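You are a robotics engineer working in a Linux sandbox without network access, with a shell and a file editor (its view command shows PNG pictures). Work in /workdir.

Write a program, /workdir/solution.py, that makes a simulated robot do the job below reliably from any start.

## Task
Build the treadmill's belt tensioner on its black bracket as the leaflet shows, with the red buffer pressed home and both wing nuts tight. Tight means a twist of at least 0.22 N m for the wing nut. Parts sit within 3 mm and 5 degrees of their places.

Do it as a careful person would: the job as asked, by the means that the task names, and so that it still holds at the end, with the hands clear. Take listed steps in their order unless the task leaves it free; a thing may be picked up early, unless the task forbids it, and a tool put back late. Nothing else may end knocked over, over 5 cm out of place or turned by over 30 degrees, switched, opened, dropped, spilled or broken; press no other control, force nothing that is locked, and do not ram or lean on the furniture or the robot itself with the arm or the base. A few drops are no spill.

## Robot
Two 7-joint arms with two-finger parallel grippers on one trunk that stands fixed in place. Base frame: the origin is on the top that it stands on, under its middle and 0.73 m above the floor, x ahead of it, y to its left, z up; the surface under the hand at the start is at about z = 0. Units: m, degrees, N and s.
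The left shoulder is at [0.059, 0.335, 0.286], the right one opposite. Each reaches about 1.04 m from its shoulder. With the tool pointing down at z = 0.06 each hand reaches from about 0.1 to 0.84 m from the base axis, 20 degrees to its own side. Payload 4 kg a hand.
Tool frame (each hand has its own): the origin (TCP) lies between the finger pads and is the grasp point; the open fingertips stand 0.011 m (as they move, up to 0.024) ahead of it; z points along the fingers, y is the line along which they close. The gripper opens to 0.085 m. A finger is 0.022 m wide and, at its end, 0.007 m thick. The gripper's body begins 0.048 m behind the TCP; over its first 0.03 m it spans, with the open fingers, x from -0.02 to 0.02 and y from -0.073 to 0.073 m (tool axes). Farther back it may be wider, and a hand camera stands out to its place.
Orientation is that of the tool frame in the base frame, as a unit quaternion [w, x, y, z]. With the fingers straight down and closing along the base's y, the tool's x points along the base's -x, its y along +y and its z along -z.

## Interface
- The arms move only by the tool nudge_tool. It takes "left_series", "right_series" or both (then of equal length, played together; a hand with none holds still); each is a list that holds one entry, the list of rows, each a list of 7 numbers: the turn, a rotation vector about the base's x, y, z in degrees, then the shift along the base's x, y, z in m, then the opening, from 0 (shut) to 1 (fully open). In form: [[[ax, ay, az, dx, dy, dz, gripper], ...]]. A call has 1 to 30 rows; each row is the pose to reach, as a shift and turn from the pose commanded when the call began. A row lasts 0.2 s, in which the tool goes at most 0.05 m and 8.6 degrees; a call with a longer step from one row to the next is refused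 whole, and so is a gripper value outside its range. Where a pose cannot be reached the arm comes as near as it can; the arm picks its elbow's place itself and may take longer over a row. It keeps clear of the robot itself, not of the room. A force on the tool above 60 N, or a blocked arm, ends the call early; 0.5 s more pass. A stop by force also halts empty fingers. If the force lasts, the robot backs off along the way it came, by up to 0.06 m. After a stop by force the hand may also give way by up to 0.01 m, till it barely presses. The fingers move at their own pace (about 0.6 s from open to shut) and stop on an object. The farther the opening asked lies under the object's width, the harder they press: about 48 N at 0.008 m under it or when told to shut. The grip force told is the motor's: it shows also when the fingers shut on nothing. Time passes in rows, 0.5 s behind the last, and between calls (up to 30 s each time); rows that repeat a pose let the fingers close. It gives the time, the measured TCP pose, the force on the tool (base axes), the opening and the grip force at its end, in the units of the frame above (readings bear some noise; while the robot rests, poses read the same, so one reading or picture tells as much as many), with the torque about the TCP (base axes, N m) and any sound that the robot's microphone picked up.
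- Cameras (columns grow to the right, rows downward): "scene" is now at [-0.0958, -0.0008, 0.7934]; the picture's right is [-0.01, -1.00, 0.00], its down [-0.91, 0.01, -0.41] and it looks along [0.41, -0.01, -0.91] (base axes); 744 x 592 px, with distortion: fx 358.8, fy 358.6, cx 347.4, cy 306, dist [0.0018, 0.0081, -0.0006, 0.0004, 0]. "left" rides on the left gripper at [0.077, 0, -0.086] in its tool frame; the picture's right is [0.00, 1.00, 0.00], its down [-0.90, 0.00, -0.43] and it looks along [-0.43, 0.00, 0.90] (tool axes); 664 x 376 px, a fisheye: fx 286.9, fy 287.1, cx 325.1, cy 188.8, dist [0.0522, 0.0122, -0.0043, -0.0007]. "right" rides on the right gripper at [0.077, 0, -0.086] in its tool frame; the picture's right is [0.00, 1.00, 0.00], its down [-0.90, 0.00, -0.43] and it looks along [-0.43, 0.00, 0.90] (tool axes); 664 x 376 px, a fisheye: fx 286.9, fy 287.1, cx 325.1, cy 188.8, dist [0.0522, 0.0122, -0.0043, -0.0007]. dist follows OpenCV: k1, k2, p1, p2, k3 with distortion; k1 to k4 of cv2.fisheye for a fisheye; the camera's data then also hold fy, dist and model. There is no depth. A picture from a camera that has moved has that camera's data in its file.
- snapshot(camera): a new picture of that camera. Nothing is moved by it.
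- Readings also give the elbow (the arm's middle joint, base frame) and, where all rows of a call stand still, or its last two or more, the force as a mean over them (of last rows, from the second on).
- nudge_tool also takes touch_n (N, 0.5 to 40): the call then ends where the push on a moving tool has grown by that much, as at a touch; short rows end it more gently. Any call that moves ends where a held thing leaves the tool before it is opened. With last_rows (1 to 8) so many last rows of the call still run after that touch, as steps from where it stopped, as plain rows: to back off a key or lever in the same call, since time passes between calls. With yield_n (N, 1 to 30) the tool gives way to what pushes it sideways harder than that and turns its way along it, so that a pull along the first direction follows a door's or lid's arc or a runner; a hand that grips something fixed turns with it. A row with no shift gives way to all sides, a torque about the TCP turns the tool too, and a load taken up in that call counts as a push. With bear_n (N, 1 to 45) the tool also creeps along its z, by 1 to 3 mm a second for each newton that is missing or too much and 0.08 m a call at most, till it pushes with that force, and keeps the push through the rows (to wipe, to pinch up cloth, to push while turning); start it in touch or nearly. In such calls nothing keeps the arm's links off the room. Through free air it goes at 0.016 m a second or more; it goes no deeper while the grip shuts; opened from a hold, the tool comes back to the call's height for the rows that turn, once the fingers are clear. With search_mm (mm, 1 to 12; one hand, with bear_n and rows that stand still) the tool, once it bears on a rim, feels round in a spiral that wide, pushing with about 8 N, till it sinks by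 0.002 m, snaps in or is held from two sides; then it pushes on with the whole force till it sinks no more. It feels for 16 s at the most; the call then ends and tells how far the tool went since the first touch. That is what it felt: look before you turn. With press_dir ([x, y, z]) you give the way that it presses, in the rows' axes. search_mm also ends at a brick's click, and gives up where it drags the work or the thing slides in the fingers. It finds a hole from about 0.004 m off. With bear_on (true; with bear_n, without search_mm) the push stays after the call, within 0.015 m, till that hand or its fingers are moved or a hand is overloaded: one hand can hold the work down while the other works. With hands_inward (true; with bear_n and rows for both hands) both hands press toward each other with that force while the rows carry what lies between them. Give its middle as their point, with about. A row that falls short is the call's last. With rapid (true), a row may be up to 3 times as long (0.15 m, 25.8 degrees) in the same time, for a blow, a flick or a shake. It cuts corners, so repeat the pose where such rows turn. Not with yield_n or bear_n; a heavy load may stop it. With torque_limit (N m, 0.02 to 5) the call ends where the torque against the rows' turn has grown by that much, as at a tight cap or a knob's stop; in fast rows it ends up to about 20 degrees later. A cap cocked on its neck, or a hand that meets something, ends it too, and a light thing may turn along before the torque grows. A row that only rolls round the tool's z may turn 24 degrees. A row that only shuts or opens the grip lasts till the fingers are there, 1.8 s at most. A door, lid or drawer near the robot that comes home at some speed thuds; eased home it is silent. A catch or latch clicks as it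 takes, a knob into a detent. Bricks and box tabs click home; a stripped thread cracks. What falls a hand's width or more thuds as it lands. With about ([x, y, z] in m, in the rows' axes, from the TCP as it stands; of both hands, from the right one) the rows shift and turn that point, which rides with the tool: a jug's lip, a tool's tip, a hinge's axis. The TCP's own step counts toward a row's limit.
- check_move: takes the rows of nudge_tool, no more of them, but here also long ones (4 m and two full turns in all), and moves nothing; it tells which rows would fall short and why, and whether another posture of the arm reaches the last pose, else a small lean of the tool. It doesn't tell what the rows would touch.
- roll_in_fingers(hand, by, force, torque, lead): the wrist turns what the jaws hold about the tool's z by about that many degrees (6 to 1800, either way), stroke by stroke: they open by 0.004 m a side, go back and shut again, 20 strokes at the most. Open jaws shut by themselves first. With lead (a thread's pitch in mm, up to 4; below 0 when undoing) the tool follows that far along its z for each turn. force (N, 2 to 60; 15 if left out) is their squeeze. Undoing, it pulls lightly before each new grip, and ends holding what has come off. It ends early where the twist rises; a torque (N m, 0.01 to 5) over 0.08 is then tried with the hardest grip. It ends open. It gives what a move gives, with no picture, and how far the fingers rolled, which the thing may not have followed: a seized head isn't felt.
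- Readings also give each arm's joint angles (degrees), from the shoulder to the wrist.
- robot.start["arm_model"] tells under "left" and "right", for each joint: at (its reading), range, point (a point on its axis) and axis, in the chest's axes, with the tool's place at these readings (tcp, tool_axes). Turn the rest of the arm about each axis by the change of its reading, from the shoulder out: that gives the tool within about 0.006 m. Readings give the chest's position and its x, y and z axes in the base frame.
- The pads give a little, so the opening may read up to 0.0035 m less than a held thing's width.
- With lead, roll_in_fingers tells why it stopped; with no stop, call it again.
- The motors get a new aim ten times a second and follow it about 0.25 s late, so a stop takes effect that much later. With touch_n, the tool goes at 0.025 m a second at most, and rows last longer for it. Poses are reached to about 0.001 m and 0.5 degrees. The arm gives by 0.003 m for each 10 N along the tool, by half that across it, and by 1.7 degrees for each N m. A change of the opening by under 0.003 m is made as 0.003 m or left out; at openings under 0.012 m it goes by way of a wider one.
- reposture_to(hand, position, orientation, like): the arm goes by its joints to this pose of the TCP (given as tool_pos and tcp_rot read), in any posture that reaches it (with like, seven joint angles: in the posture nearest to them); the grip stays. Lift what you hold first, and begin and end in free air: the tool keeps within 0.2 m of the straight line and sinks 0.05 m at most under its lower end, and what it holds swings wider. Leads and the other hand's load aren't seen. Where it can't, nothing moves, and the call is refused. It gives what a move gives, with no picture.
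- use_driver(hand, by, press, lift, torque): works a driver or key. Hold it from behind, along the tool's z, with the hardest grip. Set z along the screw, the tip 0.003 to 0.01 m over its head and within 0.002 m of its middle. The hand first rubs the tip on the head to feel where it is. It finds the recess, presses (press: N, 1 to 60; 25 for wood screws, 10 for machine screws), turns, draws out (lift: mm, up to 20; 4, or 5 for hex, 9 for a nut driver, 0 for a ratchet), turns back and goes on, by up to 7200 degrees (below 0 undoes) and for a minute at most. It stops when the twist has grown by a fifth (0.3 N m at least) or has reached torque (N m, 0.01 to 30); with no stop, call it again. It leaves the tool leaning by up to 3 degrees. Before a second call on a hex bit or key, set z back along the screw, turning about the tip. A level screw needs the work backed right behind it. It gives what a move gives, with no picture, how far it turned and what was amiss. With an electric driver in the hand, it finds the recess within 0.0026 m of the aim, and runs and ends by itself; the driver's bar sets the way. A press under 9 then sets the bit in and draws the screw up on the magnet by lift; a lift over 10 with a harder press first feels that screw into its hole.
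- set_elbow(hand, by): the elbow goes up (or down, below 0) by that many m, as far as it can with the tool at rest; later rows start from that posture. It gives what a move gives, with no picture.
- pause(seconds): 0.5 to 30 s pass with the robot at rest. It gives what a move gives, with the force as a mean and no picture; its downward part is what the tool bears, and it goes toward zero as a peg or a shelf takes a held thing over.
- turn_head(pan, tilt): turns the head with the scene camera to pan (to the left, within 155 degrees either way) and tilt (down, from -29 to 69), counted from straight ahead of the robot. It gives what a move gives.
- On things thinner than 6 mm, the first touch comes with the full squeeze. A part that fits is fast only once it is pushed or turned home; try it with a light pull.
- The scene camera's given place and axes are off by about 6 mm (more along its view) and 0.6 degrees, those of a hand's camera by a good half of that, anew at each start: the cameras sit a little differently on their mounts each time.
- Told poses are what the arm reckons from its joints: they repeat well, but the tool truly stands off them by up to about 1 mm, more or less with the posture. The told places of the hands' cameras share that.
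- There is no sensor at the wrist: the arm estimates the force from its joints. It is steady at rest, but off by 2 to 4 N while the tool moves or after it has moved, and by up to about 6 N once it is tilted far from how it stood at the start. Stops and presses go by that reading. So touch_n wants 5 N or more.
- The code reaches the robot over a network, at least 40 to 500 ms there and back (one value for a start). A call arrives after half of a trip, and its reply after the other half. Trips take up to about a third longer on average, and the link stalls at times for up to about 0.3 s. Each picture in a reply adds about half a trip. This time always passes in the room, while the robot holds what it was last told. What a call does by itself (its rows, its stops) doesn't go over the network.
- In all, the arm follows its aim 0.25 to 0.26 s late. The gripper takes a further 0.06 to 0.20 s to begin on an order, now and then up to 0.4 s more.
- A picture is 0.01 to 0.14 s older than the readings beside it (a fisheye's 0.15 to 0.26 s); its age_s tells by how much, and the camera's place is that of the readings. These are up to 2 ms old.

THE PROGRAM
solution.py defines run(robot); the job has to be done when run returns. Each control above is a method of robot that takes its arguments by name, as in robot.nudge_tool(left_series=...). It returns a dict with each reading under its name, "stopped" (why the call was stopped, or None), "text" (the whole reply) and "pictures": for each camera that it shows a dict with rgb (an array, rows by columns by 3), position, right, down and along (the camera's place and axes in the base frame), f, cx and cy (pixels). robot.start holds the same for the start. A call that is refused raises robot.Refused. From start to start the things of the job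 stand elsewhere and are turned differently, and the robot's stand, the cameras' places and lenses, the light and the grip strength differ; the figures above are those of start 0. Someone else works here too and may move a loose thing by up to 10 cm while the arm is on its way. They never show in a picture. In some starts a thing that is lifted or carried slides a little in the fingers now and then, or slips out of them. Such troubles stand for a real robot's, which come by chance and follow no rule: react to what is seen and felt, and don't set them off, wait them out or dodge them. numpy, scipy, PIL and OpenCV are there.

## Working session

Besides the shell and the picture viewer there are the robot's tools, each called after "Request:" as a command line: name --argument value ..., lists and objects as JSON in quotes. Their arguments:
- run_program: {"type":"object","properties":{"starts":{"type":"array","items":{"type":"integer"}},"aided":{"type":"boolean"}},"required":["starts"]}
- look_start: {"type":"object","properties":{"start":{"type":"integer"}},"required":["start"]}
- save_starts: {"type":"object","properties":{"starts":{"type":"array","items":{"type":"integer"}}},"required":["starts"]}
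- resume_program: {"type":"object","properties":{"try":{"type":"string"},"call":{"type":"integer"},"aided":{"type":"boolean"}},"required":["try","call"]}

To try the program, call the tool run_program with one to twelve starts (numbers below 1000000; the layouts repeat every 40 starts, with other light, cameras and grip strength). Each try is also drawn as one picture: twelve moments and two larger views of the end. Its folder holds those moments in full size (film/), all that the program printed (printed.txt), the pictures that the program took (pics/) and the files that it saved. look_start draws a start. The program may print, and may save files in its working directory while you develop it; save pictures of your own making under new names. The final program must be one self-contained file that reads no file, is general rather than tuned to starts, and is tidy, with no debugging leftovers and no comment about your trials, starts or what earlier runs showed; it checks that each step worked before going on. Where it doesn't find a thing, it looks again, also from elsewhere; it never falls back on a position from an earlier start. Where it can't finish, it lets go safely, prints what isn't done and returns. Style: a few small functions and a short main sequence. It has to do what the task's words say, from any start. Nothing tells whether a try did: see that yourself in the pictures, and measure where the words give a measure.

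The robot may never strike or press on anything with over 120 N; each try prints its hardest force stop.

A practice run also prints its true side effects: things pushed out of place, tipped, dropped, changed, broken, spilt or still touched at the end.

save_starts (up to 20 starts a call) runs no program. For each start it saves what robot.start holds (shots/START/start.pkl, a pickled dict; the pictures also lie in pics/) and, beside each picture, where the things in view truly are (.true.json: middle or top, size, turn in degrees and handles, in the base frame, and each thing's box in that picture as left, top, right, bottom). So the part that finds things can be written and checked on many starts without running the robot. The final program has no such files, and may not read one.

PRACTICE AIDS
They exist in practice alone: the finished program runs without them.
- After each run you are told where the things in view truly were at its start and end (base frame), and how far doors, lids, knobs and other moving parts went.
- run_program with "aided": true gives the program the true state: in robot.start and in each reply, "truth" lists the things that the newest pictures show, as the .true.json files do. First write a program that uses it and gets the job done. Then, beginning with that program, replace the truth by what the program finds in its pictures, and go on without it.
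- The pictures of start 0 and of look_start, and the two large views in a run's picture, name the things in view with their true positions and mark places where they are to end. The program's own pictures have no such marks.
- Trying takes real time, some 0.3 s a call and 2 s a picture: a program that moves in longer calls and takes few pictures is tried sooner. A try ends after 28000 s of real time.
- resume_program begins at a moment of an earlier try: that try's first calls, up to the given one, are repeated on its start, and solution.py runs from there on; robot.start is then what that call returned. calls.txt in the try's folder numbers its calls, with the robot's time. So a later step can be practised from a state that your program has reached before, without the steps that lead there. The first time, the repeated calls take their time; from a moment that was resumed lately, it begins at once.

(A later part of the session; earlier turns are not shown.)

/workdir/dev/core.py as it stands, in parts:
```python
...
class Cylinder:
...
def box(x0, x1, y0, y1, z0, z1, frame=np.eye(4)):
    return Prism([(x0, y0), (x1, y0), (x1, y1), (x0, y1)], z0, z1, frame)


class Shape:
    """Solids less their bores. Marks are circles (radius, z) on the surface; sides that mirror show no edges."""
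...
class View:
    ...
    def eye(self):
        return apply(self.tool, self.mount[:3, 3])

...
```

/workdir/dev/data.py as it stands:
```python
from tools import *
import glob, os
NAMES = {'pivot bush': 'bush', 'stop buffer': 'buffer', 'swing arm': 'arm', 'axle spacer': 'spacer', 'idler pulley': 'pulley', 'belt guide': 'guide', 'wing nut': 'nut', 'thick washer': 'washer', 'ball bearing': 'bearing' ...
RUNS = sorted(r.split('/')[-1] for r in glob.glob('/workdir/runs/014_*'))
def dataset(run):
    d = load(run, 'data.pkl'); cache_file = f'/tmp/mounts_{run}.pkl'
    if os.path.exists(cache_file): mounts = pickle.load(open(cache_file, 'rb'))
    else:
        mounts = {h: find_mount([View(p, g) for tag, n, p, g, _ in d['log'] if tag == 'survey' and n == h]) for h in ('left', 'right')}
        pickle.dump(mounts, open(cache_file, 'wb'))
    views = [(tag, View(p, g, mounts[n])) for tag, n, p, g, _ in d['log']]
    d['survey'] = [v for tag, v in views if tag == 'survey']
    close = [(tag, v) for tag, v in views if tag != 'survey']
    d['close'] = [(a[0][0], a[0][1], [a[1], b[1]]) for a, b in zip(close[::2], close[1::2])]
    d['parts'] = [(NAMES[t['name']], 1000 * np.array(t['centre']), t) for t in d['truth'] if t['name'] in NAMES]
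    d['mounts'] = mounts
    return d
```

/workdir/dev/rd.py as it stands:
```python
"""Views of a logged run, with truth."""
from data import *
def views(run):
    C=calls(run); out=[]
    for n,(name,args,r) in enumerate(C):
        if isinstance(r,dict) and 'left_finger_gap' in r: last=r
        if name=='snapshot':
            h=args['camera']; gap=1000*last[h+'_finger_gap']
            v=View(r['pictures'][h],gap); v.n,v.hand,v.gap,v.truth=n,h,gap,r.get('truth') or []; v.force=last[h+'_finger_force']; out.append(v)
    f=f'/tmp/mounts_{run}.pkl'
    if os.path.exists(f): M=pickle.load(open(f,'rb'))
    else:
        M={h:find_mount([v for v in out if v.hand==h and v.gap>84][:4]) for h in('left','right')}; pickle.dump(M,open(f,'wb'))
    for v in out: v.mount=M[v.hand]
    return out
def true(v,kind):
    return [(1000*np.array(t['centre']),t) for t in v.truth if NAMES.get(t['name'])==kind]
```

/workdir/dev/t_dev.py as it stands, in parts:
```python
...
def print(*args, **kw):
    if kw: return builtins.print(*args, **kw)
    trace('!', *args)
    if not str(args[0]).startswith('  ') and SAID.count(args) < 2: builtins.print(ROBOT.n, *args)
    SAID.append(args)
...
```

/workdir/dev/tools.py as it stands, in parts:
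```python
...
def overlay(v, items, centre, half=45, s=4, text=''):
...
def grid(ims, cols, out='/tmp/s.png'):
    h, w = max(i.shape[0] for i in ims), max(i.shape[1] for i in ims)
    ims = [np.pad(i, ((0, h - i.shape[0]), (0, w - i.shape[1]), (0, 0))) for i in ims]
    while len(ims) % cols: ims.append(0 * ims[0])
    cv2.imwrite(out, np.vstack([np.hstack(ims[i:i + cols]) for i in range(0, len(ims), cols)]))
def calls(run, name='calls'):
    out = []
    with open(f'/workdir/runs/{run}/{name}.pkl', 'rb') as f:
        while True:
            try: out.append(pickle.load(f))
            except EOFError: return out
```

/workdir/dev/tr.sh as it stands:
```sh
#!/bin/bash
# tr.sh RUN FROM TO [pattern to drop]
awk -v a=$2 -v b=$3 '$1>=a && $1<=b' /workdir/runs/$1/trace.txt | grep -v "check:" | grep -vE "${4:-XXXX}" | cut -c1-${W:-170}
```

```bash
cd /workdir
W=200 dev/tr.sh 022_start162 125 202 | head -70
```

```text
130 217s inspect left arm <340.8,376.7,9.0 0.0,-0.0,-144.2> <341.1,377.0,9.0 0.0,-0.0,-144.3> 0.81
132 223s plan left 28.34 36 lean 0.00 then 0.01 <250.2,105.8,24.1 0.0,-0.0,-90.2>
133 223s before grip -0.5,0.3,-0.0 0.78
135 229s down 0.1,-0.1,-0.8 2.2,1.1,1.1
136 230s grip 36.00 2.0,0.8,0.6 True 0.1,-0.2,-0.7
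149 241s held arm <-1.4,-0.2,0.0 0.0,1.5,0.1> 0.63 <1.1,-0.1,-3.2 0.2,1.1,0.3> 0.68 <1.0,-0.1,-3.1 0.8,1.1,0.4> 0.61
149 241s base <-0.1,-0.7,0.3 -0.0,-0.0,0.4> 0.72
151 246s peck 0.0,0.0 -0.1,0.2,13.8 1.2,0.6,-2.3 36.00 11.50
154 251s peck 0.9,0.0 0.9,0.5,11.2 1.1,1.2,-0.7 36.00 11.50
155 253s push 1.4,0.3,10.5 2.1,1.1,-1.6 36.00
160 260s press 0.60 14.07 1.4,0.3,0.6 21.80 
161 261s press 14.10 13.87 -0.2,2.1,14.1 22.10 
162 262s press 28.60 13.67 -1.2,4.7,28.6 22.40 
163 264s press 42.20 13.77 -1.4,5.6,42.2 22.80 
165 268s !    STOP 165 nudge_tool stopped in row 7 (left hand): the held thing left the tool; the commanded pose is now the measured one
167 269s ! arm: the arm sticks on its pin
172 282s press 10.10 14.17 -0.9,1.0,10.1 22.40 
173 284s press 20.80 13.67 -1.1,1.5,20.8 22.80 
174 286s press 34.90 13.87 -2.6,3.2,34.9 20.10 
176 289s !    STOP 176 nudge_tool stopped in row 7 (left hand): the held thing left the tool; the commanded pose is now the measured one
178 291s ! arm: the arm sticks on its pin
183 304s press 12.30 13.87 0.3,3.3,12.3 22.40 
184 306s press 25.60 13.97 -0.9,4.2,25.6 20.10 
185 307s press 38.40 13.87 -1.6,6.8,38.4 20.10 
187 310s !    STOP 187 nudge_tool stopped in row 7 (left hand): the held thing left the tool; the commanded pose is now the measured one
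189 312s ! arm: the arm sticks on its pin
194 325s press 10.50 13.97 -0.9,1.1,10.5 22.10 
195 327s press 23.40 13.67 -2.2,2.0,23.4 22.80 
196 328s press 36.90 13.77 -4.6,1.3,36.9 20.10 
198 331s !    STOP 198 nudge_tool stopped in row 6 (left hand): the held thing left the tool; the commanded pose is now the measured one
200 333s ! arm: the arm sticks on its pin
202 338s ! Not done: arm, washer, nut, spacer, bearing, pulley, bearing, washer, nut, guide
202 338s end real 752.54 cpu 73.72
```

```bash
cd /workdir && grep -n "plan\|FITTED" runs/022_start180/trace.txt | cut -c1-150; W=200 dev/tr.sh 022_start180 200 283 | head -70
```

```text
4:37 90s plan left 14.51 18 lean 10.00 then 10.00 <200.0,5.1,17.0 -0.0,-0.0,135.0>
12:64 124s FITTED bush
15:75 152s plan right 5.44 16 lean 0.00 then 0.01 <199.8,-45.3,16.3 -0.0,-0.0,15.0>
24:103 188s FITTED buffer
27:110 200s plan right 36.10 36 lean 24.27 then 0.01 <199.2,5.1,24.0 0.0,-0.0,-90.0>
200 321s peck 0.5,-2.7 0.8,-2.1,13.4 1.6,1.3,0.2 36.00 11.50
202 324s peck 1.4,-2.3 1.4,-2.3,13.7 1.0,0.9,0.2 36.00 11.50
204 326s peck 2.1,-1.7 2.3,-2.0,13.6 0.8,2.0,0.5 36.00 11.50
206 329s peck 2.5,-0.9 3.2,-0.4,13.3 0.9,0.3,1.5 36.00 11.50
219 339s held arm <0.9,-0.1,-0.9 0.3,-2.2,0.4> 0.76 <4.1,-0.1,-0.1 -0.4,1.1,0.0> 0.31 <0.7,-0.0,-0.4 0.5,-2.2,0.4> 0.52
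219 339s base <-0.2,0.1,0.4 0.0,-0.0,-0.1> 0.75
222 348s peck 0.0,0.0 0.2,0.1,11.8 2.1,0.0,1.1 36.00 11.50
225 352s peck 0.9,0.0 1.6,0.0,11.7 1.9,0.1,-0.7 36.00 11.50
228 357s peck 0.5,0.8 0.9,1.2,11.5 0.0,1.9,0.4 36.00 11.50
231 362s peck -0.4,0.8 -0.2,0.9,11.3 1.0,-0.3,-1.0 36.00 11.50
232 364s push -0.2,1.1,11.2 0.6,0.7,0.5 36.00
237 371s press 2.80 14.25 0.0,-0.3,2.8 21.60 
238 372s press 14.30 14.15 -0.6,-2.3,14.3 21.60 
239 374s press 26.60 14.05 -1.3,-4.9,26.6 22.00 
240 375s press 38.10 13.95 -2.3,-5.7,38.1 22.40 
241 377s press 45.00 13.85 -1.7,-7.0,45.0 22.40 
245 382s ! arm: the arm sticks on its pin
250 395s press 12.20 14.25 1.5,-0.6,12.2 22.00 
251 397s press 23.60 14.05 0.0,-1.2,23.6 22.00 
252 398s press 34.90 14.05 0.6,-2.9,34.9 22.40 
253 400s press 44.30 13.85 -0.1,-4.2,44.3 22.70 
257 406s ! arm: the arm sticks on its pin
262 419s press 12.00 14.15 -0.5,-0.4,12.0 21.60 
263 420s press 24.20 14.05 -1.5,-2.9,24.2 22.00 
264 422s press 36.10 13.85 -1.3,-5.2,36.1 22.40 
265 423s press 45.10 13.85 -1.7,-5.4,45.1 22.40 
269 429s ! arm: the arm sticks on its pin
274 442s press 12.20 14.35 -0.3,-2.2,12.2 22.00 
275 444s press 23.50 14.25 -1.7,-2.9,23.5 22.00 
276 445s press 35.20 13.75 -0.9,-4.8,35.2 22.40 
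277 447s press 44.30 13.65 -1.5,-6.8,44.3 22.70 
281 453s ! arm: the arm sticks on its pin
283 458s ! Not done: arm, washer, nut, spacer, bearing, pulley, bearing, washer, nut, guide
283 458s end real 925.47 cpu 62.12
```

```bash
cd /workdir && export OMP_NUM_THREADS=1 && cat dev/e31.py dev/e34.py | head -60; for r in runs/021_* runs/022_*; do n=$(basename $r); a=$(grep -m1 "fetch arm" $r/trace.txt | cut -d' ' -f1); b=$(grep -m1 "FITTED arm" $r/trace.txt | cut -d' ' -f1); [ -n "$a" ] && echo "$n $(awk -v a=$a -v b=${b:-9999} '$1>=a && $1<=b' $r/trace.txt | awk '$3=="peck"{split($5,p,","); printf "k%s ", p[3]} $3=="push"{split($4,p,","); printf "push%s ", p[3]} $3=="press"{printf "P%d:%.1f ", $4,$5} $3=="plan"{printf "| %d>%d ",$8,$10}' | cut -c1-260)"; done
```

```text
from tools import *
names=sys.argv[1].split(',')
for a in sys.argv[2:]:
    run,lo,hi=a.split(':'); C=calls(run); Tr={n:a for n,a,m in calls(run,'trace')}; print(run)
    for n in range(int(lo),int(hi)):
        r=C[n][2]; t=Tr.get(n)
        if isinstance(r,dict) and r.get('truth') and t and t[0] in('peck','push','press','base'):
            o=[f"{t['name'].split()[1][:4]}{np.round(1000*np.array(t['centre'])).astype(int)}y{t['yaw']:.0f}t{t.get('tilt')}" for t in r['truth'] if t['name'].split()[-1] in names]
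            h=next(k[:-7] for k in C[n][1] if k.endswith('series')) if t[0]!='base' else None
            print(n,t[0],t[2].round(1) if t[0]=='peck' else '',*o, np.round(r[h+'_wrist_torque'],1) if h else '')
"""Aiming error at the first peck, against truth."""
from rd import *
import glob
from collections import defaultdict
D=defaultdict(list)
def tr(r,kind,near):
    ts=[1000*np.array(t['centre']) for t in r.get('truth') or [] if NAMES.get(t['name'])==kind]
    ts=[t for t in ts if norm(t-near)<12]
    return min(ts,key=lambda t:norm(t-near)) if ts else None
for f in sorted(glob.glob(f'/workdir/runs/{sys.argv[1]}*/trace.pkl')):
    run=f.split('/')[-2]; C=calls(run); Tr=calls(run,'trace'); k=0; first=None
    for i,(n,a,m) in enumerate(Tr):
        if a[0]=='plan': hand=a[1]
        if a[0]=='held': held=(n,a,m)
        if a[0]=='peck' and first is None: first=(n,hand,held)
        if a[0]=='FITTED':
            kind=a[1]; pn,h,(hn,ha,hm)=first; first=None; k+=1
            def tool(r): return pose(np.multiply(r[h+'_tool_pos'],1000),Rotation.from_quat(np.roll(r[h+'_tcp_rot'],-1)).as_rotvec(degrees=True))
            r=C[pn-1][2]; T=tool(r); G=hm['grip']@ha[2]; est=apply(T@G,SHAPES[kind].middle); p=tr(r,kind,est)
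            nx=next((m for _,b,m in Tr[i:] if b[0]=='fetch'),None)
            if p is None or nx is None: continue
            seat=apply(nx['fitted'][-1][1],SHAPES[kind].middle)
            q=next((x for x in (tr(C[j][2],kind,seat) for j in range(n-8,n+1)[::-1] if isinstance(C[j][2],dict)) if x is not None),None)
            if q is None: continue
            R=T[:3,:3]; D[k,kind].append(np.r_[((p-q)*(1,1,0))@R,(est-p)@R,(seat-q)@R,heading(R[:,0]),h=='left'])
for k in D:
    A=np.array(D[k]); print(k,len(A),'aim',A[:,:2].mean(0),A[:,:2].std(0),'held',A[:,3:6].mean(0),A[:,3:6].std(0),'seat',A[:,6:9].mean(0),A[:,6:8].std(0))
print(np.array(D[3,'arm'])[:,[0,1,3,4,5,6,7,9,10]].round(1))
021_start121 | 5>10 k-0.4 P0:0.6 P25:0.5 P38:0.3 
021_start123 | 7>0 k0.1 P0:0.5 P25:0.3 P38:0.2 
021_start124 | 14>0 k14.7 k14.3 k14.1 k13.8 k14.0 k10.0 push3.0 P0:4.7 P25:0.5 P38:0.3 
021_start125 | 0>0 k14.5 k14.6 k14.5 k14.4 k14.1 k14.3 k14.6 k14.0 k14.1 k14.5 k14.2 k13.9 k13.8 k14.0 k13.8 k12.1 k13.8 k13.6 k13.5 k13.9 k14.0 k13.9 k13.7 k13.8 k13.6 k13.8 k13.9 k13.7 k13.7 k13.8 k13.7 k13.6 k13.4 k13.5 k13.5 k13.5 k13.4 k13.8 k13.6 k13.6 k13.8 k13.5 k1
021_start126 | 0>0 | 0>0 k14.6 k14.6 k14.7 k14.4 k14.8 k11.8 k13.9 k13.6 k13.4 k13.6 k12.8 k12.7 k12.8 k11.8 k11.5 push6.5 P0:9.0 P25:7.6 P38:3.9 P50:0.1 
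021_start127 | 0>0 k14.2 k13.9 k14.0 k13.8 k13.4 k13.3 k13.0 k13.0 k13.0 k12.9 k13.0 k12.8 k13.1 k12.8 k13.3 k9.3 push4.2 P0:7.3 P25:6.0 P38:0.3 
021_start128 | 4>0 k13.8 k13.9 k13.5 k13.7 k13.9 k13.6 k13.5 k13.9 k14.1 k13.7 k13.7 k13.5 k13.7 k13.5 k13.9 k13.7 k13.9 k13.8 k13.8 k12.8 k12.9 k13.0 k13.0 k12.8 k12.6 k12.6 k12.9 k12.9 k12.9 k12.8 k12.6 k12.7 k13.1 k12.7 k13.0 k12.8 k12.8 k13.0 k13.5 k13.3 k12.8 k12.6 k1
021_start129 | 15>0 k1.8 P0:2.3 P25:0.1 P38:-0.0 
021_start132 | 5>0 k7.9 push6.2 P0:8.4 P25:7.7 P38:6.3 P50:0.2 
021_start133 | 0>0 k13.0 k14.5 k14.1 k-0.3 P0:0.2 P25:0.1 P38:0.0 
021_start135 | 0>0 k11.6 k11.8 k11.9 k11.7 k11.6 k11.4 push7.2 P0:8.6 P25:6.5 P38:0.2 
021_start136 | 5>0 k14.9 k13.7 k15.1 k14.9 k14.7 k14.7 k14.8 k14.5 k14.5 k14.4 k14.1 k14.3 k14.0 k14.2 k14.4 k14.3 k14.1 k14.0 k14.3 k12.7 k13.8 k13.6 k12.5 k12.7 k10.1 push5.3 P0:9.3 P25:8.0 P38:7.3 P50:-0.2 
022_start162 | 0>0 k13.8 k11.2 push10.5 P0:14.1 P14:13.9 P28:13.7 P42:13.8 P10:14.2 P20:13.7 P34:13.9 P12:13.9 P25:14.0 P38:13.9 P10:14.0 P23:13.7 P36:13.8 
022_start170 | 7>10 k14.0 k15.7 k15.6 k15.7 k10.1 push3.9 P1:5.1 P11:4.6 P14:1.0 P25:0.5 
022_start171 | 10>10 k14.6 k14.1 k14.2 k14.3 k13.7 k10.5 push5.1 P0:6.1 P9:5.6 P15:4.1 P16:0.4 
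022_start174 | 0>0 k-0.4 P1:0.6 P13:0.4 P25:0.3 
022_start180 | 24>0 k13.3 k13.6 k13.4 k13.4 k13.5 k13.9 k13.9 k13.7 k13.6 k13.6 k13.5 k13.6 k13.4 k13.7 k13.7 k13.6 k13.8 k13.5 k13.7 k13.3 k13.7 k13.3 k13.4 k12.8 k13.0 k13.4 k13.3 k13.6 k13.2 k13.2 k13.6 k13.6 k13.2 k13.4 k13.7 k13.6 k13.3 k11.8 k11.7 k11.5 k11.3 push11.
022_start182 | 10>10 k0.3 P1:1.1 P13:1.0 P25:0.9 P38:0.8 
022_start183 | 16>20 | 10>10 k14.7 k14.5 k14.4 k14.0 k14.0 k14.1 k13.5 k13.5 k13.4 k13.5 k13.7 k13.6 k13.9 k13.6 k13.9 k13.8 k13.9 k9.8 push7.6 P2:9.2 P8:8.9 P11:6.7 P15:4.9 P18:2.1 P22:0.4 
022_start184 | 17>10 k14.4 k14.2 k14.0 k11.0 push6.2 P1:0.5 P18:0.4 
022_start188 | 6>0 k14.4 k13.8 k13.9 k13.9 k14.4 k13.9 k0.6 P1:0.6 P12:0.5 P24:0.5 
022_start193 | 10>10 | 0>0 k14.0 k14.2 k13.5 k13.5 k13.9 k13.7 k9.8 push3.3 P0:4.9 P13:4.4 P16:1.2 P28:0.7 
022_start199 | 6>0 k14.8 k13.8 k12.7 k12.7 k12.7 k4.2 push-2.0 P2:0.8 P15:0.5 
```

```bash
cd /workdir && export OMP_NUM_THREADS=1 && dev/py e34.py 02[12] 2>&1 | tail -42; dev/py e31.py arm,bush,buffer 022_start162:145:166 022_start180:118:135 022_start180:215:242 | cut -c1-170
```

```text
(1, 'bush') 23 aim [-0.09  0.09] [0.49 0.37] held [ 0.3  -0.15  0.42] [0.52 0.5  0.34] seat [ 0.43 -0.01  0.58] [0.42 0.47]
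(2, 'buffer') 23 aim [-0.1   0.17] [0.49 0.68] held [ 0.33 -0.29  0.33] [0.49 0.46 0.6 ] seat [ 0.35 -0.16  1.51] [0.43 0.49]
(3, 'arm') 21 aim [-0.76 -0.48] [1.1  0.59] held [ 0.19 -0.08  0.43] [0.61 0.44 0.52] seat [-0.25 -0.59  0.46] [0.77 0.52]
(4, 'washer') 21 aim [-0.54 -0.09] [0.67 0.59] held [ 0.37 -0.1   0.22] [0.56 0.37 0.29] seat [ 0.11 -0.16  0.53] [0.6  0.47]
(5, 'nut') 21 aim [-0.18  0.27] [0.6  0.44] held [-0.05 -0.12  0.12] [0.57 0.53 0.32] seat [0.05 0.01 0.58] [0.58 0.48]
(6, 'spacer') 21 aim [-0.4   0.02] [0.46 0.44] held [0.34 0.18 0.29] [0.59 0.61 0.39] seat [0.11 0.22 0.74] [0.6  0.57]
(7, 'bearing') 18 aim [-2.07  0.16] [0.7  0.72] held [0.88 0.01 0.07] [0.7  0.61 0.32] seat [-0.97  0.07  0.96] [0.71 0.87]
(8, 'pulley') 18 aim [-0.74  0.43] [0.55 0.98] held [ 1.21  0.03 -0.36] [0.53 0.52 0.33] seat [0.67 0.23 0.94] [0.59 0.93]
(9, 'bearing') 18 aim [-1.43  0.04] [0.54 0.67] held [ 0.69 -0.17  0.15] [0.38 0.51 0.36] seat [-0.43 -0.12  0.6 ] [0.61 0.59]
(10, 'washer') 18 aim [-0.34 -0.01] [0.65 0.5 ] held [ 0.4  -0.12  0.03] [0.34 0.33 0.35] seat [0.45 0.01 0.45] [0.39 0.62]
(11, 'nut') 17 aim [ 1.15 -0.19] [0.89 2.55] held [ 0.16 -0.09  0.11] [0.68 0.52 0.31] seat [ 1.55 -0.21  0.93] [1.   2.48]
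[[ -1.    0.    0.7   0.    0.8  -0.   -0.   89.7   0. ]
 [ -1.   -0.    0.4   0.2   0.1  -0.5  -0.1  90.5   0. ]
 [  0.    0.    0.1   0.5   1.1   0.2   0.   90.3   0. ]
 [ -3.   -1.    0.6   0.6   0.8   1.3  -0.4 -90.    1. ]
 [ -3.    0.    1.3   0.2   0.5  -1.   -1.  -90.3   1. ]
 [  0.   -1.   -0.1  -0.1   0.5   0.3  -0.8  90.2   0. ]
 [  0.   -1.   -0.6  -0.1   0.8  -0.6  -1.1  90.2   0. ]
 [  0.    0.    0.6  -0.5   0.3   0.2  -0.3  89.2   0. ]
 [ -2.   -2.    0.8   0.5  -0.6  -1.   -1.2  90.9   0. ]
 [ -2.    0.    0.3  -0.7  -0.1  -1.9  -0.3  89.5   0. ]
 [ -1.   -0.    0.2  -0.5  -1.   -0.4  -1.   90.2   0. ]
 [ -1.   -1.    0.6  -0.8   0.5  -0.3  -1.2  90.6   0. ]
 [ -1.    0.    0.3  -0.2   0.6  -0.5   0.1  89.9   0. ]
 [ -1.    0.   -1.3  -0.9   0.8  -1.4  -0.4  89.9   0. ]
 [ -1.   -1.   -0.3   0.2   0.7  -0.8  -0.9  90.2   0. ]
 [ -1.   -1.    0.8   0.    0.3  -0.3  -0.9  90.    0. ]
 [ -1.   -1.    0.9  -0.6   1.3  -0.7  -1.9  90.2   0. ]
 [  1.   -1.   -0.9   0.5   0.4   0.7  -0.2 -90.1   1. ]
 [  1.   -0.   -0.3   0.3   0.7   0.8  -0.1  89.5   0. ]
 [  1.   -0.    0.2  -0.1  -0.1   0.8  -0.5  89.8   1. ]
 [  0.    0.   -0.1  -0.3   0.4  -0.   -0.2  90.    0. ]]
022_start162
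149 base  bush[250 106  28]y-129t0 arm[250  59 120]y-90t2 buff[250  55  29]y37t0 
151 peck [-0.1  0.2 13.8] bush[250 106  28]y-129t0 arm[249  60  77]y-90t1 buff[250  55  29]y37t0 [-0.1  0.2  0.2]
154 peck [ 0.9  0.5 11.2] bush[250 106  28]y-129t0 arm[251  61  77]y-90t1 buff[250  55  29]y37t0 [-0.1  0.2  0. ]
155 push  bush[250 105  28]y-129t0 arm[251  62  78]y-90t3 buff[250  55  29]y37t0 [-0.2  0.4 -0.1]
160 press  bush[250 105  28]y-129t0 arm[251  61  77]y-90t2 buff[250  55  29]y37t0 [ 0.   0.3 -0. ]
161 press  bush[250 105  28]y-129t0 arm[251  61  77]y-90t2 buff[250  55  29]y37t0 [-0.1  0.4 -0.1]
162 press  bush[250 105  28]y-129t0 arm[251  61  77]y-90t2 buff[250  55  29]y37t0 [-0.1  0.5 -0. ]
163 press  bush[250 105  28]y-129t0 arm[251  61  77]y-90t2 buff[250  55  29]y37t0 [-0.2  0.6 -0.1]
022_start180
127 base  bush[200   5  28]y1t0 arm[200 -42 122]y-90t0 buff[200 -45  29]y-52t0 
129 peck [ 0.5 -0.2 13.3] bush[200   5  28]y1t0 arm[201 -43  75]y-90t1 buff[200 -45  29]y-52t0 [-0.1  0.1  0. ]
131 peck [ 0.5  0.8 13.6] bush[200   5  28]y1t0 arm[201 -41  77]y-90t1 buff[200 -45  29]y-52t0 [-0.1  0.   0.1]
133 peck [ 0.8  1.3 13.4] bush[200   5  28]y1t0 arm[201 -40  77]y-90t2 buff[200 -45  29]y-52t0 [-0.4  0.2  0.1]
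022_start180
219 base  bush[200   5  28]y2t0 arm[200 -42 125]y-89t1 buff[200 -45  29]y-52t0 
222 peck [ 0.2  0.1 11.8] bush[200   5  28]y2t0 arm[200 -42  75]y-90t1 buff[200 -45  29]y-52t0 [-0.   0.2  0.1]
225 peck [ 1.6  0.  11.7] bush[200   5  28]y2t0 arm[202 -41  77]y-90t2 buff[200 -45  29]y-52t0 [0.  0.3 0.2]
228 peck [ 0.9  1.2 11.5] bush[200   5  28]y2t0 arm[201 -40  77]y-90t2 buff[200 -45  29]y-52t0 [-0.3 -0.2 -0. ]
231 peck [-0.2  0.9 11.3] bush[200   5  28]y1t0 arm[200 -40  77]y-90t2 buff[200 -45  29]y-52t0 [-0.   0.1 -0. ]
232 push  bush[200   5  28]y1t0 arm[200 -40  77]y-90t2 buff[200 -45  29]y-52t0 [-0.2  0.  -0. ]
237 press  bush[200   5  28]y1t0 arm[200 -39  77]y-90t1 buff[200 -45  29]y-52t0 [-0.2  0.   0.2]
238 press  bush[200   5  28]y1t0 arm[200 -39  77]y-90t2 buff[200 -45  29]y-52t0 [-0.3  0.1  0.2]
239 press  bush[200   5  28]y1t0 arm[200 -39  77]y-90t2 buff[200 -45  29]y-52t0 [-0.5  0.2  0.2]
240 press  bush[200   5  28]y1t0 arm[200 -39  77]y-90t2 buff[200 -45  29]y-52t0 [-0.6  0.3  0.2]
241 press  bush[200   5  28]y1t0 arm[200 -39  77]y-90t2 buff[200 -44  29]y-52t0 [-0.7  0.3  0.2]
```

```bash
cd /workdir && W=220 dev/tr.sh 022_start192 0 134 | head -50; echo; for r in 174 184 182 170; do grep -B3 -A1 "stopped on its way\|60 N\|STOP.*force" runs/022_start$r/trace.txt | cut -c1-230; echo; done
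```

```text
30 48s survey <250.8,104.4,17.0 -0.0,-0.0,-90.0> arm [259. 278.  49.] guide [ 315. -268.   40.] pulley [ 285. -101.   23.] buffer [152.  32.  11.] bearing [ 220. -170.   21.] bearing [ 385. -170.   21.] bush [ 33. 247.  
30 48s fetch bush
38 94s inspect right bush <33.4,246.7,-3.4 -0.0,-0.0,-175.8> <34.9,246.0,-0.0 0.0,-0.0,-6.3> 0.78
43 120s shove right <50.1,222.5,28.0 -68.2,146.3,12.0> <30.9,238.6,28.0 -68.2,146.3,12.0>
46 126s ! bush: the bush could not be taken as it lay
46 126s fetch bush
61 150s inspect left bush <18.8,259.5,0.0 0.0,-0.0,15.1> <19.1,259.3,-0.0 0.0,-0.0,19.9> 0.82
63 160s ! bush: the bush could not be taken as it lay
63 160s fetch bush
69 176s inspect right bush <19.1,259.3,0.0 0.0,-0.0,18.1> <20.6,258.9,-0.0 0.0,-0.0,133.9> 0.81
71 186s ! bush: the bush could not be taken as it lay
71 186s fetch bush
77 200s inspect right bush <20.6,258.9,0.0 0.0,-0.0,138.3> <20.5,258.8,-0.0 0.0,-0.0,136.6> 0.82
77 200s ! bush: the bush could not be taken as it lay
77 200s fetch bush
82 207s inspect right bush <20.5,258.8,0.0 0.0,-0.0,158.1> <20.5,258.9,-0.0 0.0,0.0,160.6> 0.82
84 217s ! bush: the bush could not be taken as it lay
84 217s fetch bush
90 232s inspect right bush <20.5,258.9,0.0 -0.0,-0.0,-178.1> <20.5,258.8,-0.0 0.0,-0.0,147.2> 0.80
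92 242s ! bush: the bush could not be taken as it lay
92 242s fetch bush
98 256s inspect right bush <20.5,258.8,0.0 0.0,-0.0,156.8> <20.5,258.6,0.0 0.0,0.0,159.3> 0.81
98 256s ! bush: the bush could not be taken as it lay
98 256s fetch bush
103 264s inspect right bush <20.5,258.6,0.0 0.0,-0.0,175.0> <20.7,258.8,-0.0 0.0,-0.0,140.5> 0.82
105 274s ! bush: the bush could not be taken as it lay
105 274s fetch bush
111 289s inspect right bush <20.7,258.8,0.0 0.0,-0.0,155.6> <20.6,258.8,-0.0 0.0,-0.0,140.0> 0.82
113 301s ! bush: the bush could not be taken as it lay
113 301s fetch bush
119 317s inspect right bush <20.6,258.8,0.0 0.0,-0.0,149.2> <20.5,258.6,-0.0 0.0,0.0,138.0> 0.82
119 317s ! bush: the bush could not be taken as it lay
119 317s fetch bush
124 325s inspect right bush <20.5,258.6,0.0 0.0,-0.0,163.4> <20.7,259.0,-0.0 0.0,-0.0,140.8> 0.81
126 335s ! bush: the bush could not be taken as it lay
126 335s fetch bush
132 349s inspect right bush <20.7,259.0,0.0 0.0,-0.0,154.5> <20.6,258.6,0.0 0.0,-0.0,144.6> 0.81
134 359s ! bush: the bush could not be taken as it lay
134 359s ! Not done: bush, buffer, arm, washer, nut, spacer, bearing, pulley, bearing, washer, nut, guide
134 359s end real 659.77 cpu 114.78

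318 554s down -0.4,0.0,-0.3 1.6,0.4,0.4
319 556s grip 16.70 1.6,0.2,0.3 True -0.5,-0.1,-0.3
322 562s !    STOP 322 nudge_tool stopped in row 14 (right hand): the held thing left the tool; the commanded pose is now the measured one
322 562s ! spacer: the right hand was stopped on its way
348 592s survey <249.7,-45.7,17.0 0.0,-0.0,-90.1> guide [ 208. -452.    9.] pulley [ 292. -301.   23.] bearing [ 385. -320.   21.] bearing [ 220. -320.   21.] spacer [326. -98.  10.] washer [ 380. -245.   19.] nut [ 446. -316.   1

197 410s down -0.2,-0.1,-0.2 0.7,-0.6,1.0
198 413s grip 24.40 0.6,-0.5,1.1 True -0.3,-0.1,-0.3
201 417s !    STOP 201 nudge_tool stopped in row 7 (left hand): the held thing left the tool; the commanded pose is now the measured one
201 417s ! washer: the left hand was stopped on its way
229 461s survey <200.3,104.1,17.0 0.0,-0.0,-90.1> guide [ 161. -260.   40.] pulley [ 239. -114.   23.] bearing [ 336. -170.   21.] bearing [ 171. -170.   21.] spacer [115. -67.   6.] washer [331. -95.  19.] washer [254. 137.  17.]
--
275 565s down -0.1,-0.4,-2.5 2.2,0.1,0.3
276 567s grip 38.80 0.8,-0.1,2.4 True 0.5,0.5,-0.5
279 573s !    STOP 279 nudge_tool stopped in row 12 (right hand): the held thing left the tool; the commanded pose is now the measured one
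279 573s ! nut: the right hand was stopped on its way
305 613s survey <200.3,104.1,17.0 0.0,-0.0,-90.1> guide [ 161. -260.   40.] pulley [ 239. -113.   23.] bearing [ 171. -170.   21.] bearing [ 335. -170.   21.] spacer [114. -67.   6.] washer [331. -95.  19.] nut [404.  24.  17.] nu
--
409 910s down -0.3,-0.4,-0.8 2.3,1.3,-2.5
410 912s grip 18.00 2.3,1.1,-2.2 True -0.2,-0.2,-0.6
413 917s !    STOP 413 nudge_tool stopped in row 8 (right hand): the held thing left the tool; the commanded pose is now the measured one
413 917s ! spacer: the right hand was stopped on its way
439 957s survey <200.3,104.1,17.0 0.0,-0.0,-90.1> guide [ 160. -260.   40.] pulley [ 239. -113.   23.] bearing [ 170. -170.   21.] bearing [ 336. -170.   21.] spacer [ 141. -167.   10.] washer [331. -95.  19.] nut [404.  24.  17.]

185 302s down 0.3,-0.3,-1.8 0.6,-0.5,1.9
186 305s grip 38.90 -0.8,-1.0,6.3 True 0.4,0.5,0.6
189 308s !    STOP 189 nudge_tool stopped in row 4 (right hand): the held thing left the tool; the commanded pose is now the measured one
189 308s ! nut: the right hand was stopped on its way
215 344s survey <250.6,-45.0,17.0 0.0,-0.0,-90.1> guide [ 210. -387.   40.] pulley [ 156. -271.   19.] bearing [ 385. -320.   21.] bearing [ 220. -319.   21.] spacer [ 142. -214.    6.] washer [ 380. -245.   19.] nut [ 482. -205. 

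41 105s grip 29.50 -1.6,-1.4,-1.0 True -0.2,-0.1,-0.5
54 119s held bush <0.7,-0.1,-0.2 0.1,-0.3,0.0> 0.72 <1.4,-0.1,-1.4 0.4,2.1,-0.0> 0.57 <1.3,-0.1,-1.4 0.4,2.2,-0.0> 0.50
54 119s base <0.3,0.6,-0.7 0.0,-0.0,-0.1> 0.68
56 128s !    STOP 56 nudge_tool stopped in row 25 (left hand): the force on the tool passed its limit at 60 N (the readings are from after the stop); the commanded pose is now the measured one
56 128s peck 0.0,0.0 -0.4,0.2,0.8 -0.3,-0.2,0.6 29.20 17.50
```

```bash
cd /workdir && export OMP_NUM_THREADS=1 && W=200 dev/tr.sh 022_start170 30 70 | cut -c1-200; cat > dev/e40.py <<'EOF'
from tools import *
run,lo,hi=sys.argv[1].split(':'); C=calls(run)
for n in range(int(lo),int(hi)+1):
    name,args,r=C[n]
    if name!='nudge_tool': print(n,name); continue
    k=next(k for k in args if k.endswith('series')); h=k[:-7]; rows=np.array(args[k][0])
    print(n,h,len(rows),np.r_[rows[-1,:3],1000*rows[-1,3:6],rows[-1,6]*85.3].round(1),{a:b for a,b in args.items() if a!=k},'->',(1000*np.array(r[h+'_tool_pos'])).round(1),r[h+'_contact_force'],r[h+'_wrist_torque'],r[h+'_finger_gap'],r[h+'_joint angles'],r.get('heard') or '',(r['stopped'] or '')[:60])
    if len(sys.argv)>2: print('    ',[(t['name'].split()[-1],np.round(1000*np.array(t['centre'])).astype(int).tolist(),t['yaw'],t.get('tilt')) for t in r.get('truth') or [] if t['name'].split()[-1] in sys.argv[2].split(',')])
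EOF
dev/py e40.py 022_start170:53:58 bush,bracket
```

```text
30 49s survey <200.7,55.0,17.0 0.0,-0.0,-90.0> arm [228. 220.  50.] guide [  24. -202.   31.] pulley [ 249. -187.   23.] buffer [137. 253.  20.] bearing [ 171. -219.   21.] bearing [ 335. -221.   21.]
30 49s fetch bush
35 89s inspect left bush <110.0,58.4,-0.0 0.0,-0.0,177.5> <108.2,57.8,-0.0 0.0,0.0,176.3> 0.83
37 99s plan left 16.15 30 lean 0.00 then 0.01 <200.7,55.0,17.0 -0.0,-0.0,120.0>
38 99s before grip 1.1,-0.3,0.0 0.73
40 103s down -0.4,0.2,-0.4 0.3,-2.3,0.6
41 105s grip 29.50 -1.6,-1.4,-1.0 True -0.2,-0.1,-0.5
54 119s held bush <0.7,-0.1,-0.2 0.1,-0.3,0.0> 0.72 <1.4,-0.1,-1.4 0.4,2.1,-0.0> 0.57 <1.3,-0.1,-1.4 0.4,2.2,-0.0> 0.50
54 119s base <0.3,0.6,-0.7 0.0,-0.0,-0.1> 0.68
56 128s !    STOP 56 nudge_tool stopped in row 25 (left hand): the force on the tool passed its limit at 60 N (the readings are from after the stop); the commanded pose is now the measured one
56 128s peck 0.0,0.0 -0.4,0.2,0.8 -0.3,-0.2,0.6 29.20 17.50
61 137s press 2.60 0.98 0.5,0.3,2.6 13.70 
62 138s press 16.40 0.78 -0.9,2.6,16.4 13.70 
65 142s FITTED bush
65 142s fetch buffer
53 left 6 [  0.   -0.    0.  -43.3 -25.  -25.   21. ] {} -> [200.1  55.3 110.1] [-0.5, 0.3, 0.5] [0.01, -0.09, -0.09] 0.0295 [31.7, 24.7, -40.2, 126.9, 26.8, 36.8, -31.1]  
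     [('bush', [199, 56, 97], -141.0, 0), ('bracket', [200, 0, 35], -90.0, 0)]
54 snapshot
55 left 4 [ -0.2  -0.2  -0.1   0.8  -0.8 -21.   21. ] {} -> [200.8  54.2  88.7] [-1.9, -0.7, -0.1] [0.21, -0.32, -0.05] 0.0295 [35.1, 27.3, -36.3, 128.6, 30.8, 32.2, -34.8]  
     [('bush', [200, 55, 76], -141.0, 0), ('bracket', [200, 0, 35], -90.0, 0)]
56 left 25 [ -0.   -0.   -0.    0.    0.  -49.6  21. ] {'touch_n': 7} -> [201.1  54.4  41.2] [-0.3, -0.2, 0.6] [0.15, -0.07, 0.13] 0.0292 [43.2, 33.4, -26.2, 131.3, 39.4, 22.6, -42.5]  stopped in row 25 (left hand): the force on the tool passed 
     [('bush', [200, 55, 28], -139.0, 0), ('bracket', [200, 0, 35], -90.0, 0)]
57 left 2 [ 0.  0. -0.  0.  0.  0. 44.] {} -> [200.8  54.4  41.5] [-0.6, 0.1, 0.8] [0.06, -0.11, 0.12] 0.0443 [43.3, 33.3, -26.2, 131.3, 39.4, 22.6, -42.5]  
     [('bush', [200, 55, 28], -138.0, 0), ('bracket', [200, 0, 35], -90.0, 0)]
58 left 3 [ 0.   0.  -0.   0.   0.  37.6 44. ] {} -> [200.9  54.3  79.6] [0.0, 0.0, 0.3] [0.08, 0.07, -0.19] 0.0443 [37.0, 28.3, -34.1, 129.3, 32.2, 30.2, -36.1]  
     [('bush', [200, 55, 28], -138.0, 0), ('bracket', [200, 0, 35], -90.0, 0)]
```

```bash
cd /workdir && export OMP_NUM_THREADS=1 && dev/py st.py 022_start192:38 022_start192:61 2>&1 | tail; grep -c check: runs/022_start192/trace.txt; dev/py e40.py 022_start192:31:46 | cut -c1-210; dev/py - <<'EOF'
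from rd import *
V=views('022_start192')
ims=[cv2.resize((v.rgb[:,:,::-1]*255).astype(np.uint8),None,fx=1,fy=1) for v in V if v.n in (36,38,59,61)]
print([v.n for v in V])
grid(ims,2,'/tmp/t.png')
EOF
```

```text
022_start192:38 bush [ 34.92 245.98  -0.  ] tilt 0.0 az -165 yaw 15.1
  holds {'right': (63, [(18, 20), (18, 30), (18, 40), (18, 50), (18, 60), (30, 20)]), 'left': (42, [(18, 30), (18, 40), (18, 50), (30, 40)])}
   120 0 [];   1793 50 [(44, 'r', 20, 20), (46, 'r', 20, 20), (48, 'r', 20, 20)];   120 50 [(46, 'r', 20, 20), (47, 'r', 20, 20), (50, 'r', 20, 20)];   900 7 [(357, 'r', 50, 42), (357, 'l', 50, 42), (358, 'l', 40, 52)];
022_start192:61 bush [ 19.09 259.27  -0.  ] tilt 0.0 az -162 yaw 18.1
  holds {'right': (49, [(18, 20), (18, 30), (18, 40), (18, 50), (18, 60), (30, 20)]), 'left': (25, [(18, 30), (18, 40), (18, 50), (30, 40)])}
   120 0 [];   1796 50 [(41, 'r', 20, 20), (45, 'r', 20, 20), (48, 'r', 20, 20)];   120 50 [(43, 'r', 20, 20), (46, 'r', 20, 20), (47, 'r', 20, 20)];   900 7 [(356, 'l', 40, 52), (362, 'r', 50, 42), (363, 'r', 40, 52)];
8
31 check_move
32 left 10 [ -0.  -15.    0.   60.  180.   75.   85.3] {} -> [299.9 700.3 349.6] [-1.9, -1.4, 3.5] [0.25, -0.07, -0.06] 0.085 [-62.9, 18.1, -8.0, 77.0, 2.4, 85.1, 55.0]  
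33 check_move
34 right 30 [  20.    -0.    89.2 -286.6  859.4 -179.3   85.3] {} -> [ 13.3 159.4 170.8] [0.7, -2.1, 1.9] [0.19, 0.06, -0.11] 0.085 [77.2, 26.3, -13.6, 103.9, -11.3, 38.4, 9.5]  
35 right 3 [-0.  -0.  -0.   0.   0.   0.  85.3] {} -> [ 13.3 159.4 170.8] [0.8, -2.1, 1.8] [0.19, 0.08, -0.1] 0.085 [77.2, 26.3, -13.6, 103.9, -11.3, 38.4, 9.5]  
36 snapshot
37 right 5 [ -0.    0.    0.  111.8   2.8 -25.   85.3] {} -> [125.3 162.1 145.4] [-0.2, 1.8, 0.9] [-0.36, -0.05, 0.14] 0.085 [63.0, 31.1, -13.7, 101.5, -13.6, 40.1, 25.7]  
38 snapshot
39 check_move
40 right 27 [ -20.     0.   -89.2  174.8 -862.2  204.4   44. ] {} -> [ 300.  -700.3  350. ] [-1.6, 1.4, 0.9] [-0.16, -0.04, 0.07] 0.0441 [-23.8, 21.6, 50.7, 78.6, -16.6, 87.4, 73.5]  
41 check_move
42 right 30 [   0.6   -8.9   91.8  -75.5  711.6 -189.4    0. ] {} -> [224.2  12.2 161.4] [-1.4, 0.6, 0.6] [-0.16, -0.16, -0.05] 0.0 [55.4, 16.8, -13.2, 118.7, 10.4, 37.9, 16.5]  
43 right 22 [ -17.2  -29.2  134.  -174.4  211.   -96.     0. ] {} -> [ 50.2 222.4  64.3] [0.7, -0.1, 3.6] [-0.13, 0.26, 0.1] 0.0 [81.6, 45.7, -28.1, 98.5, 59.2, 41.7, 83.3]  
44 right 10 [  0.    0.   -0.    0.    0.  -36.6   0. ] {'touch_n': 9} -> [ 49.9 222.7  28.2] [-1.3, 0.8, 3.3] [-0.31, -0.09, -0.13] 0.0 [83.6, 49.1, -24.9, 99.4, 63.5, 37.9, 78.3]  
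45 right 7 [  0.    0.   -0.  -19.2  16.1  -0.    0. ] {'touch_n': 12} -> [ 30.4 238.6  28.1] [-0.3, -1.7, 2.4] [0.15, 0.03, 0.0] 0.0 [85.4, 50.9, -25.9, 95.2, 61.7, 40.7, 79.6]  
46 right 5 [ 0.   0.  -0.   2.3 -1.9 36.6  0. ] {} -> [ 33.3 236.6  64.7] [-1.1, 0.5, -0.5] [-0.24, -0.26, -0.16] 0.0 [83.4, 47.3, -28.8, 95.0, 58.3, 44.0, 83.8]  
[7, 10, 13, 16, 21, 24, 27, 30, 36, 38, 59, 61, 67, 69, 75, 77, 80, 82, 88, 90, 96, 98, 101, 103, 109, 111, 117, 119, 122, 124, 130, 132]
```

View /tmp/t.png

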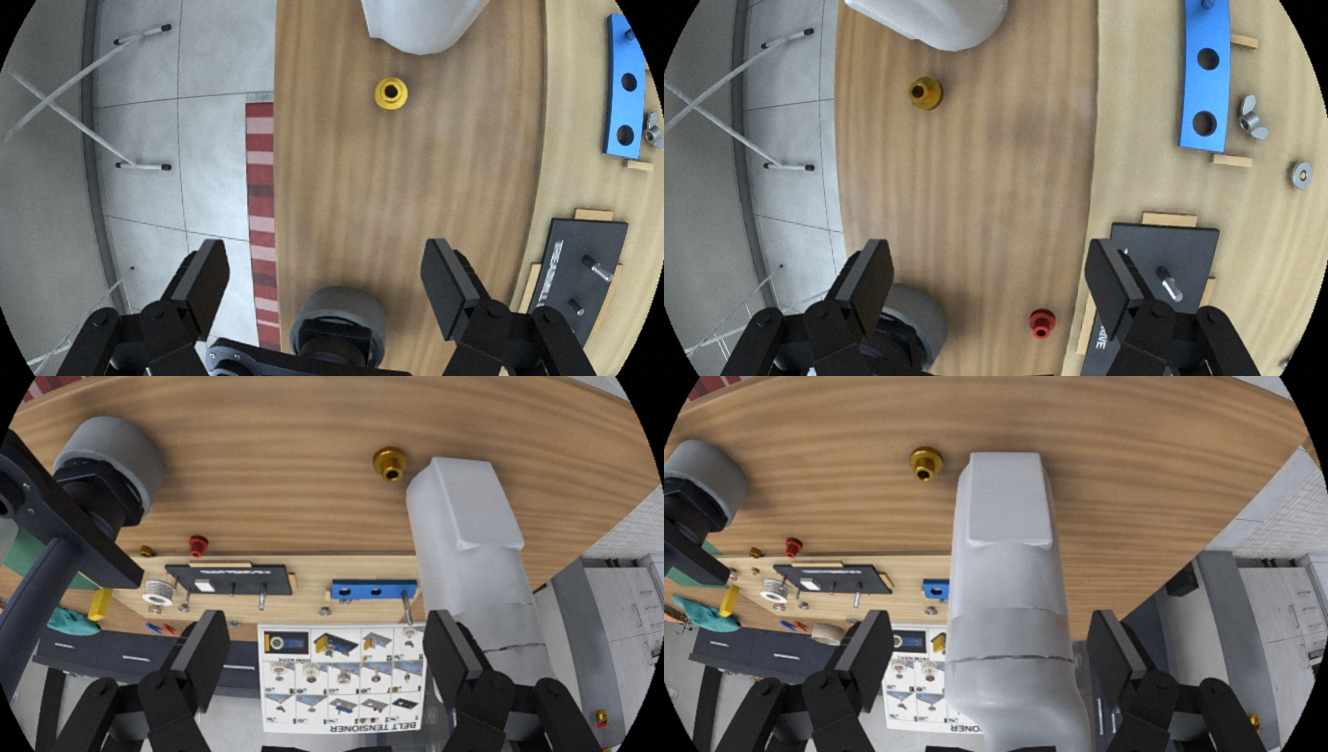

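```bash
cd /workdir && export OMP_NUM_THREADS=1 && dev/py - <<'EOF'
from rd import *
V=views('022_start192')
M=Shape([Cylinder(47,0,160,59,335),box(-12,59,335-31,335+31,0,85)],spacing=4)
ims=[]
for v in V:
    if v.n in (36,38,59,61):
        v.blockers=[]
        ims.append(overlay(v,[(M,np.eye(4))],(40,320,40 if v.n>50 else 0),half=110,s=2.0 if 0 else 2))
grid(ims,4,'/tmp/t.png')
EOF
```

```text
(no output)
```

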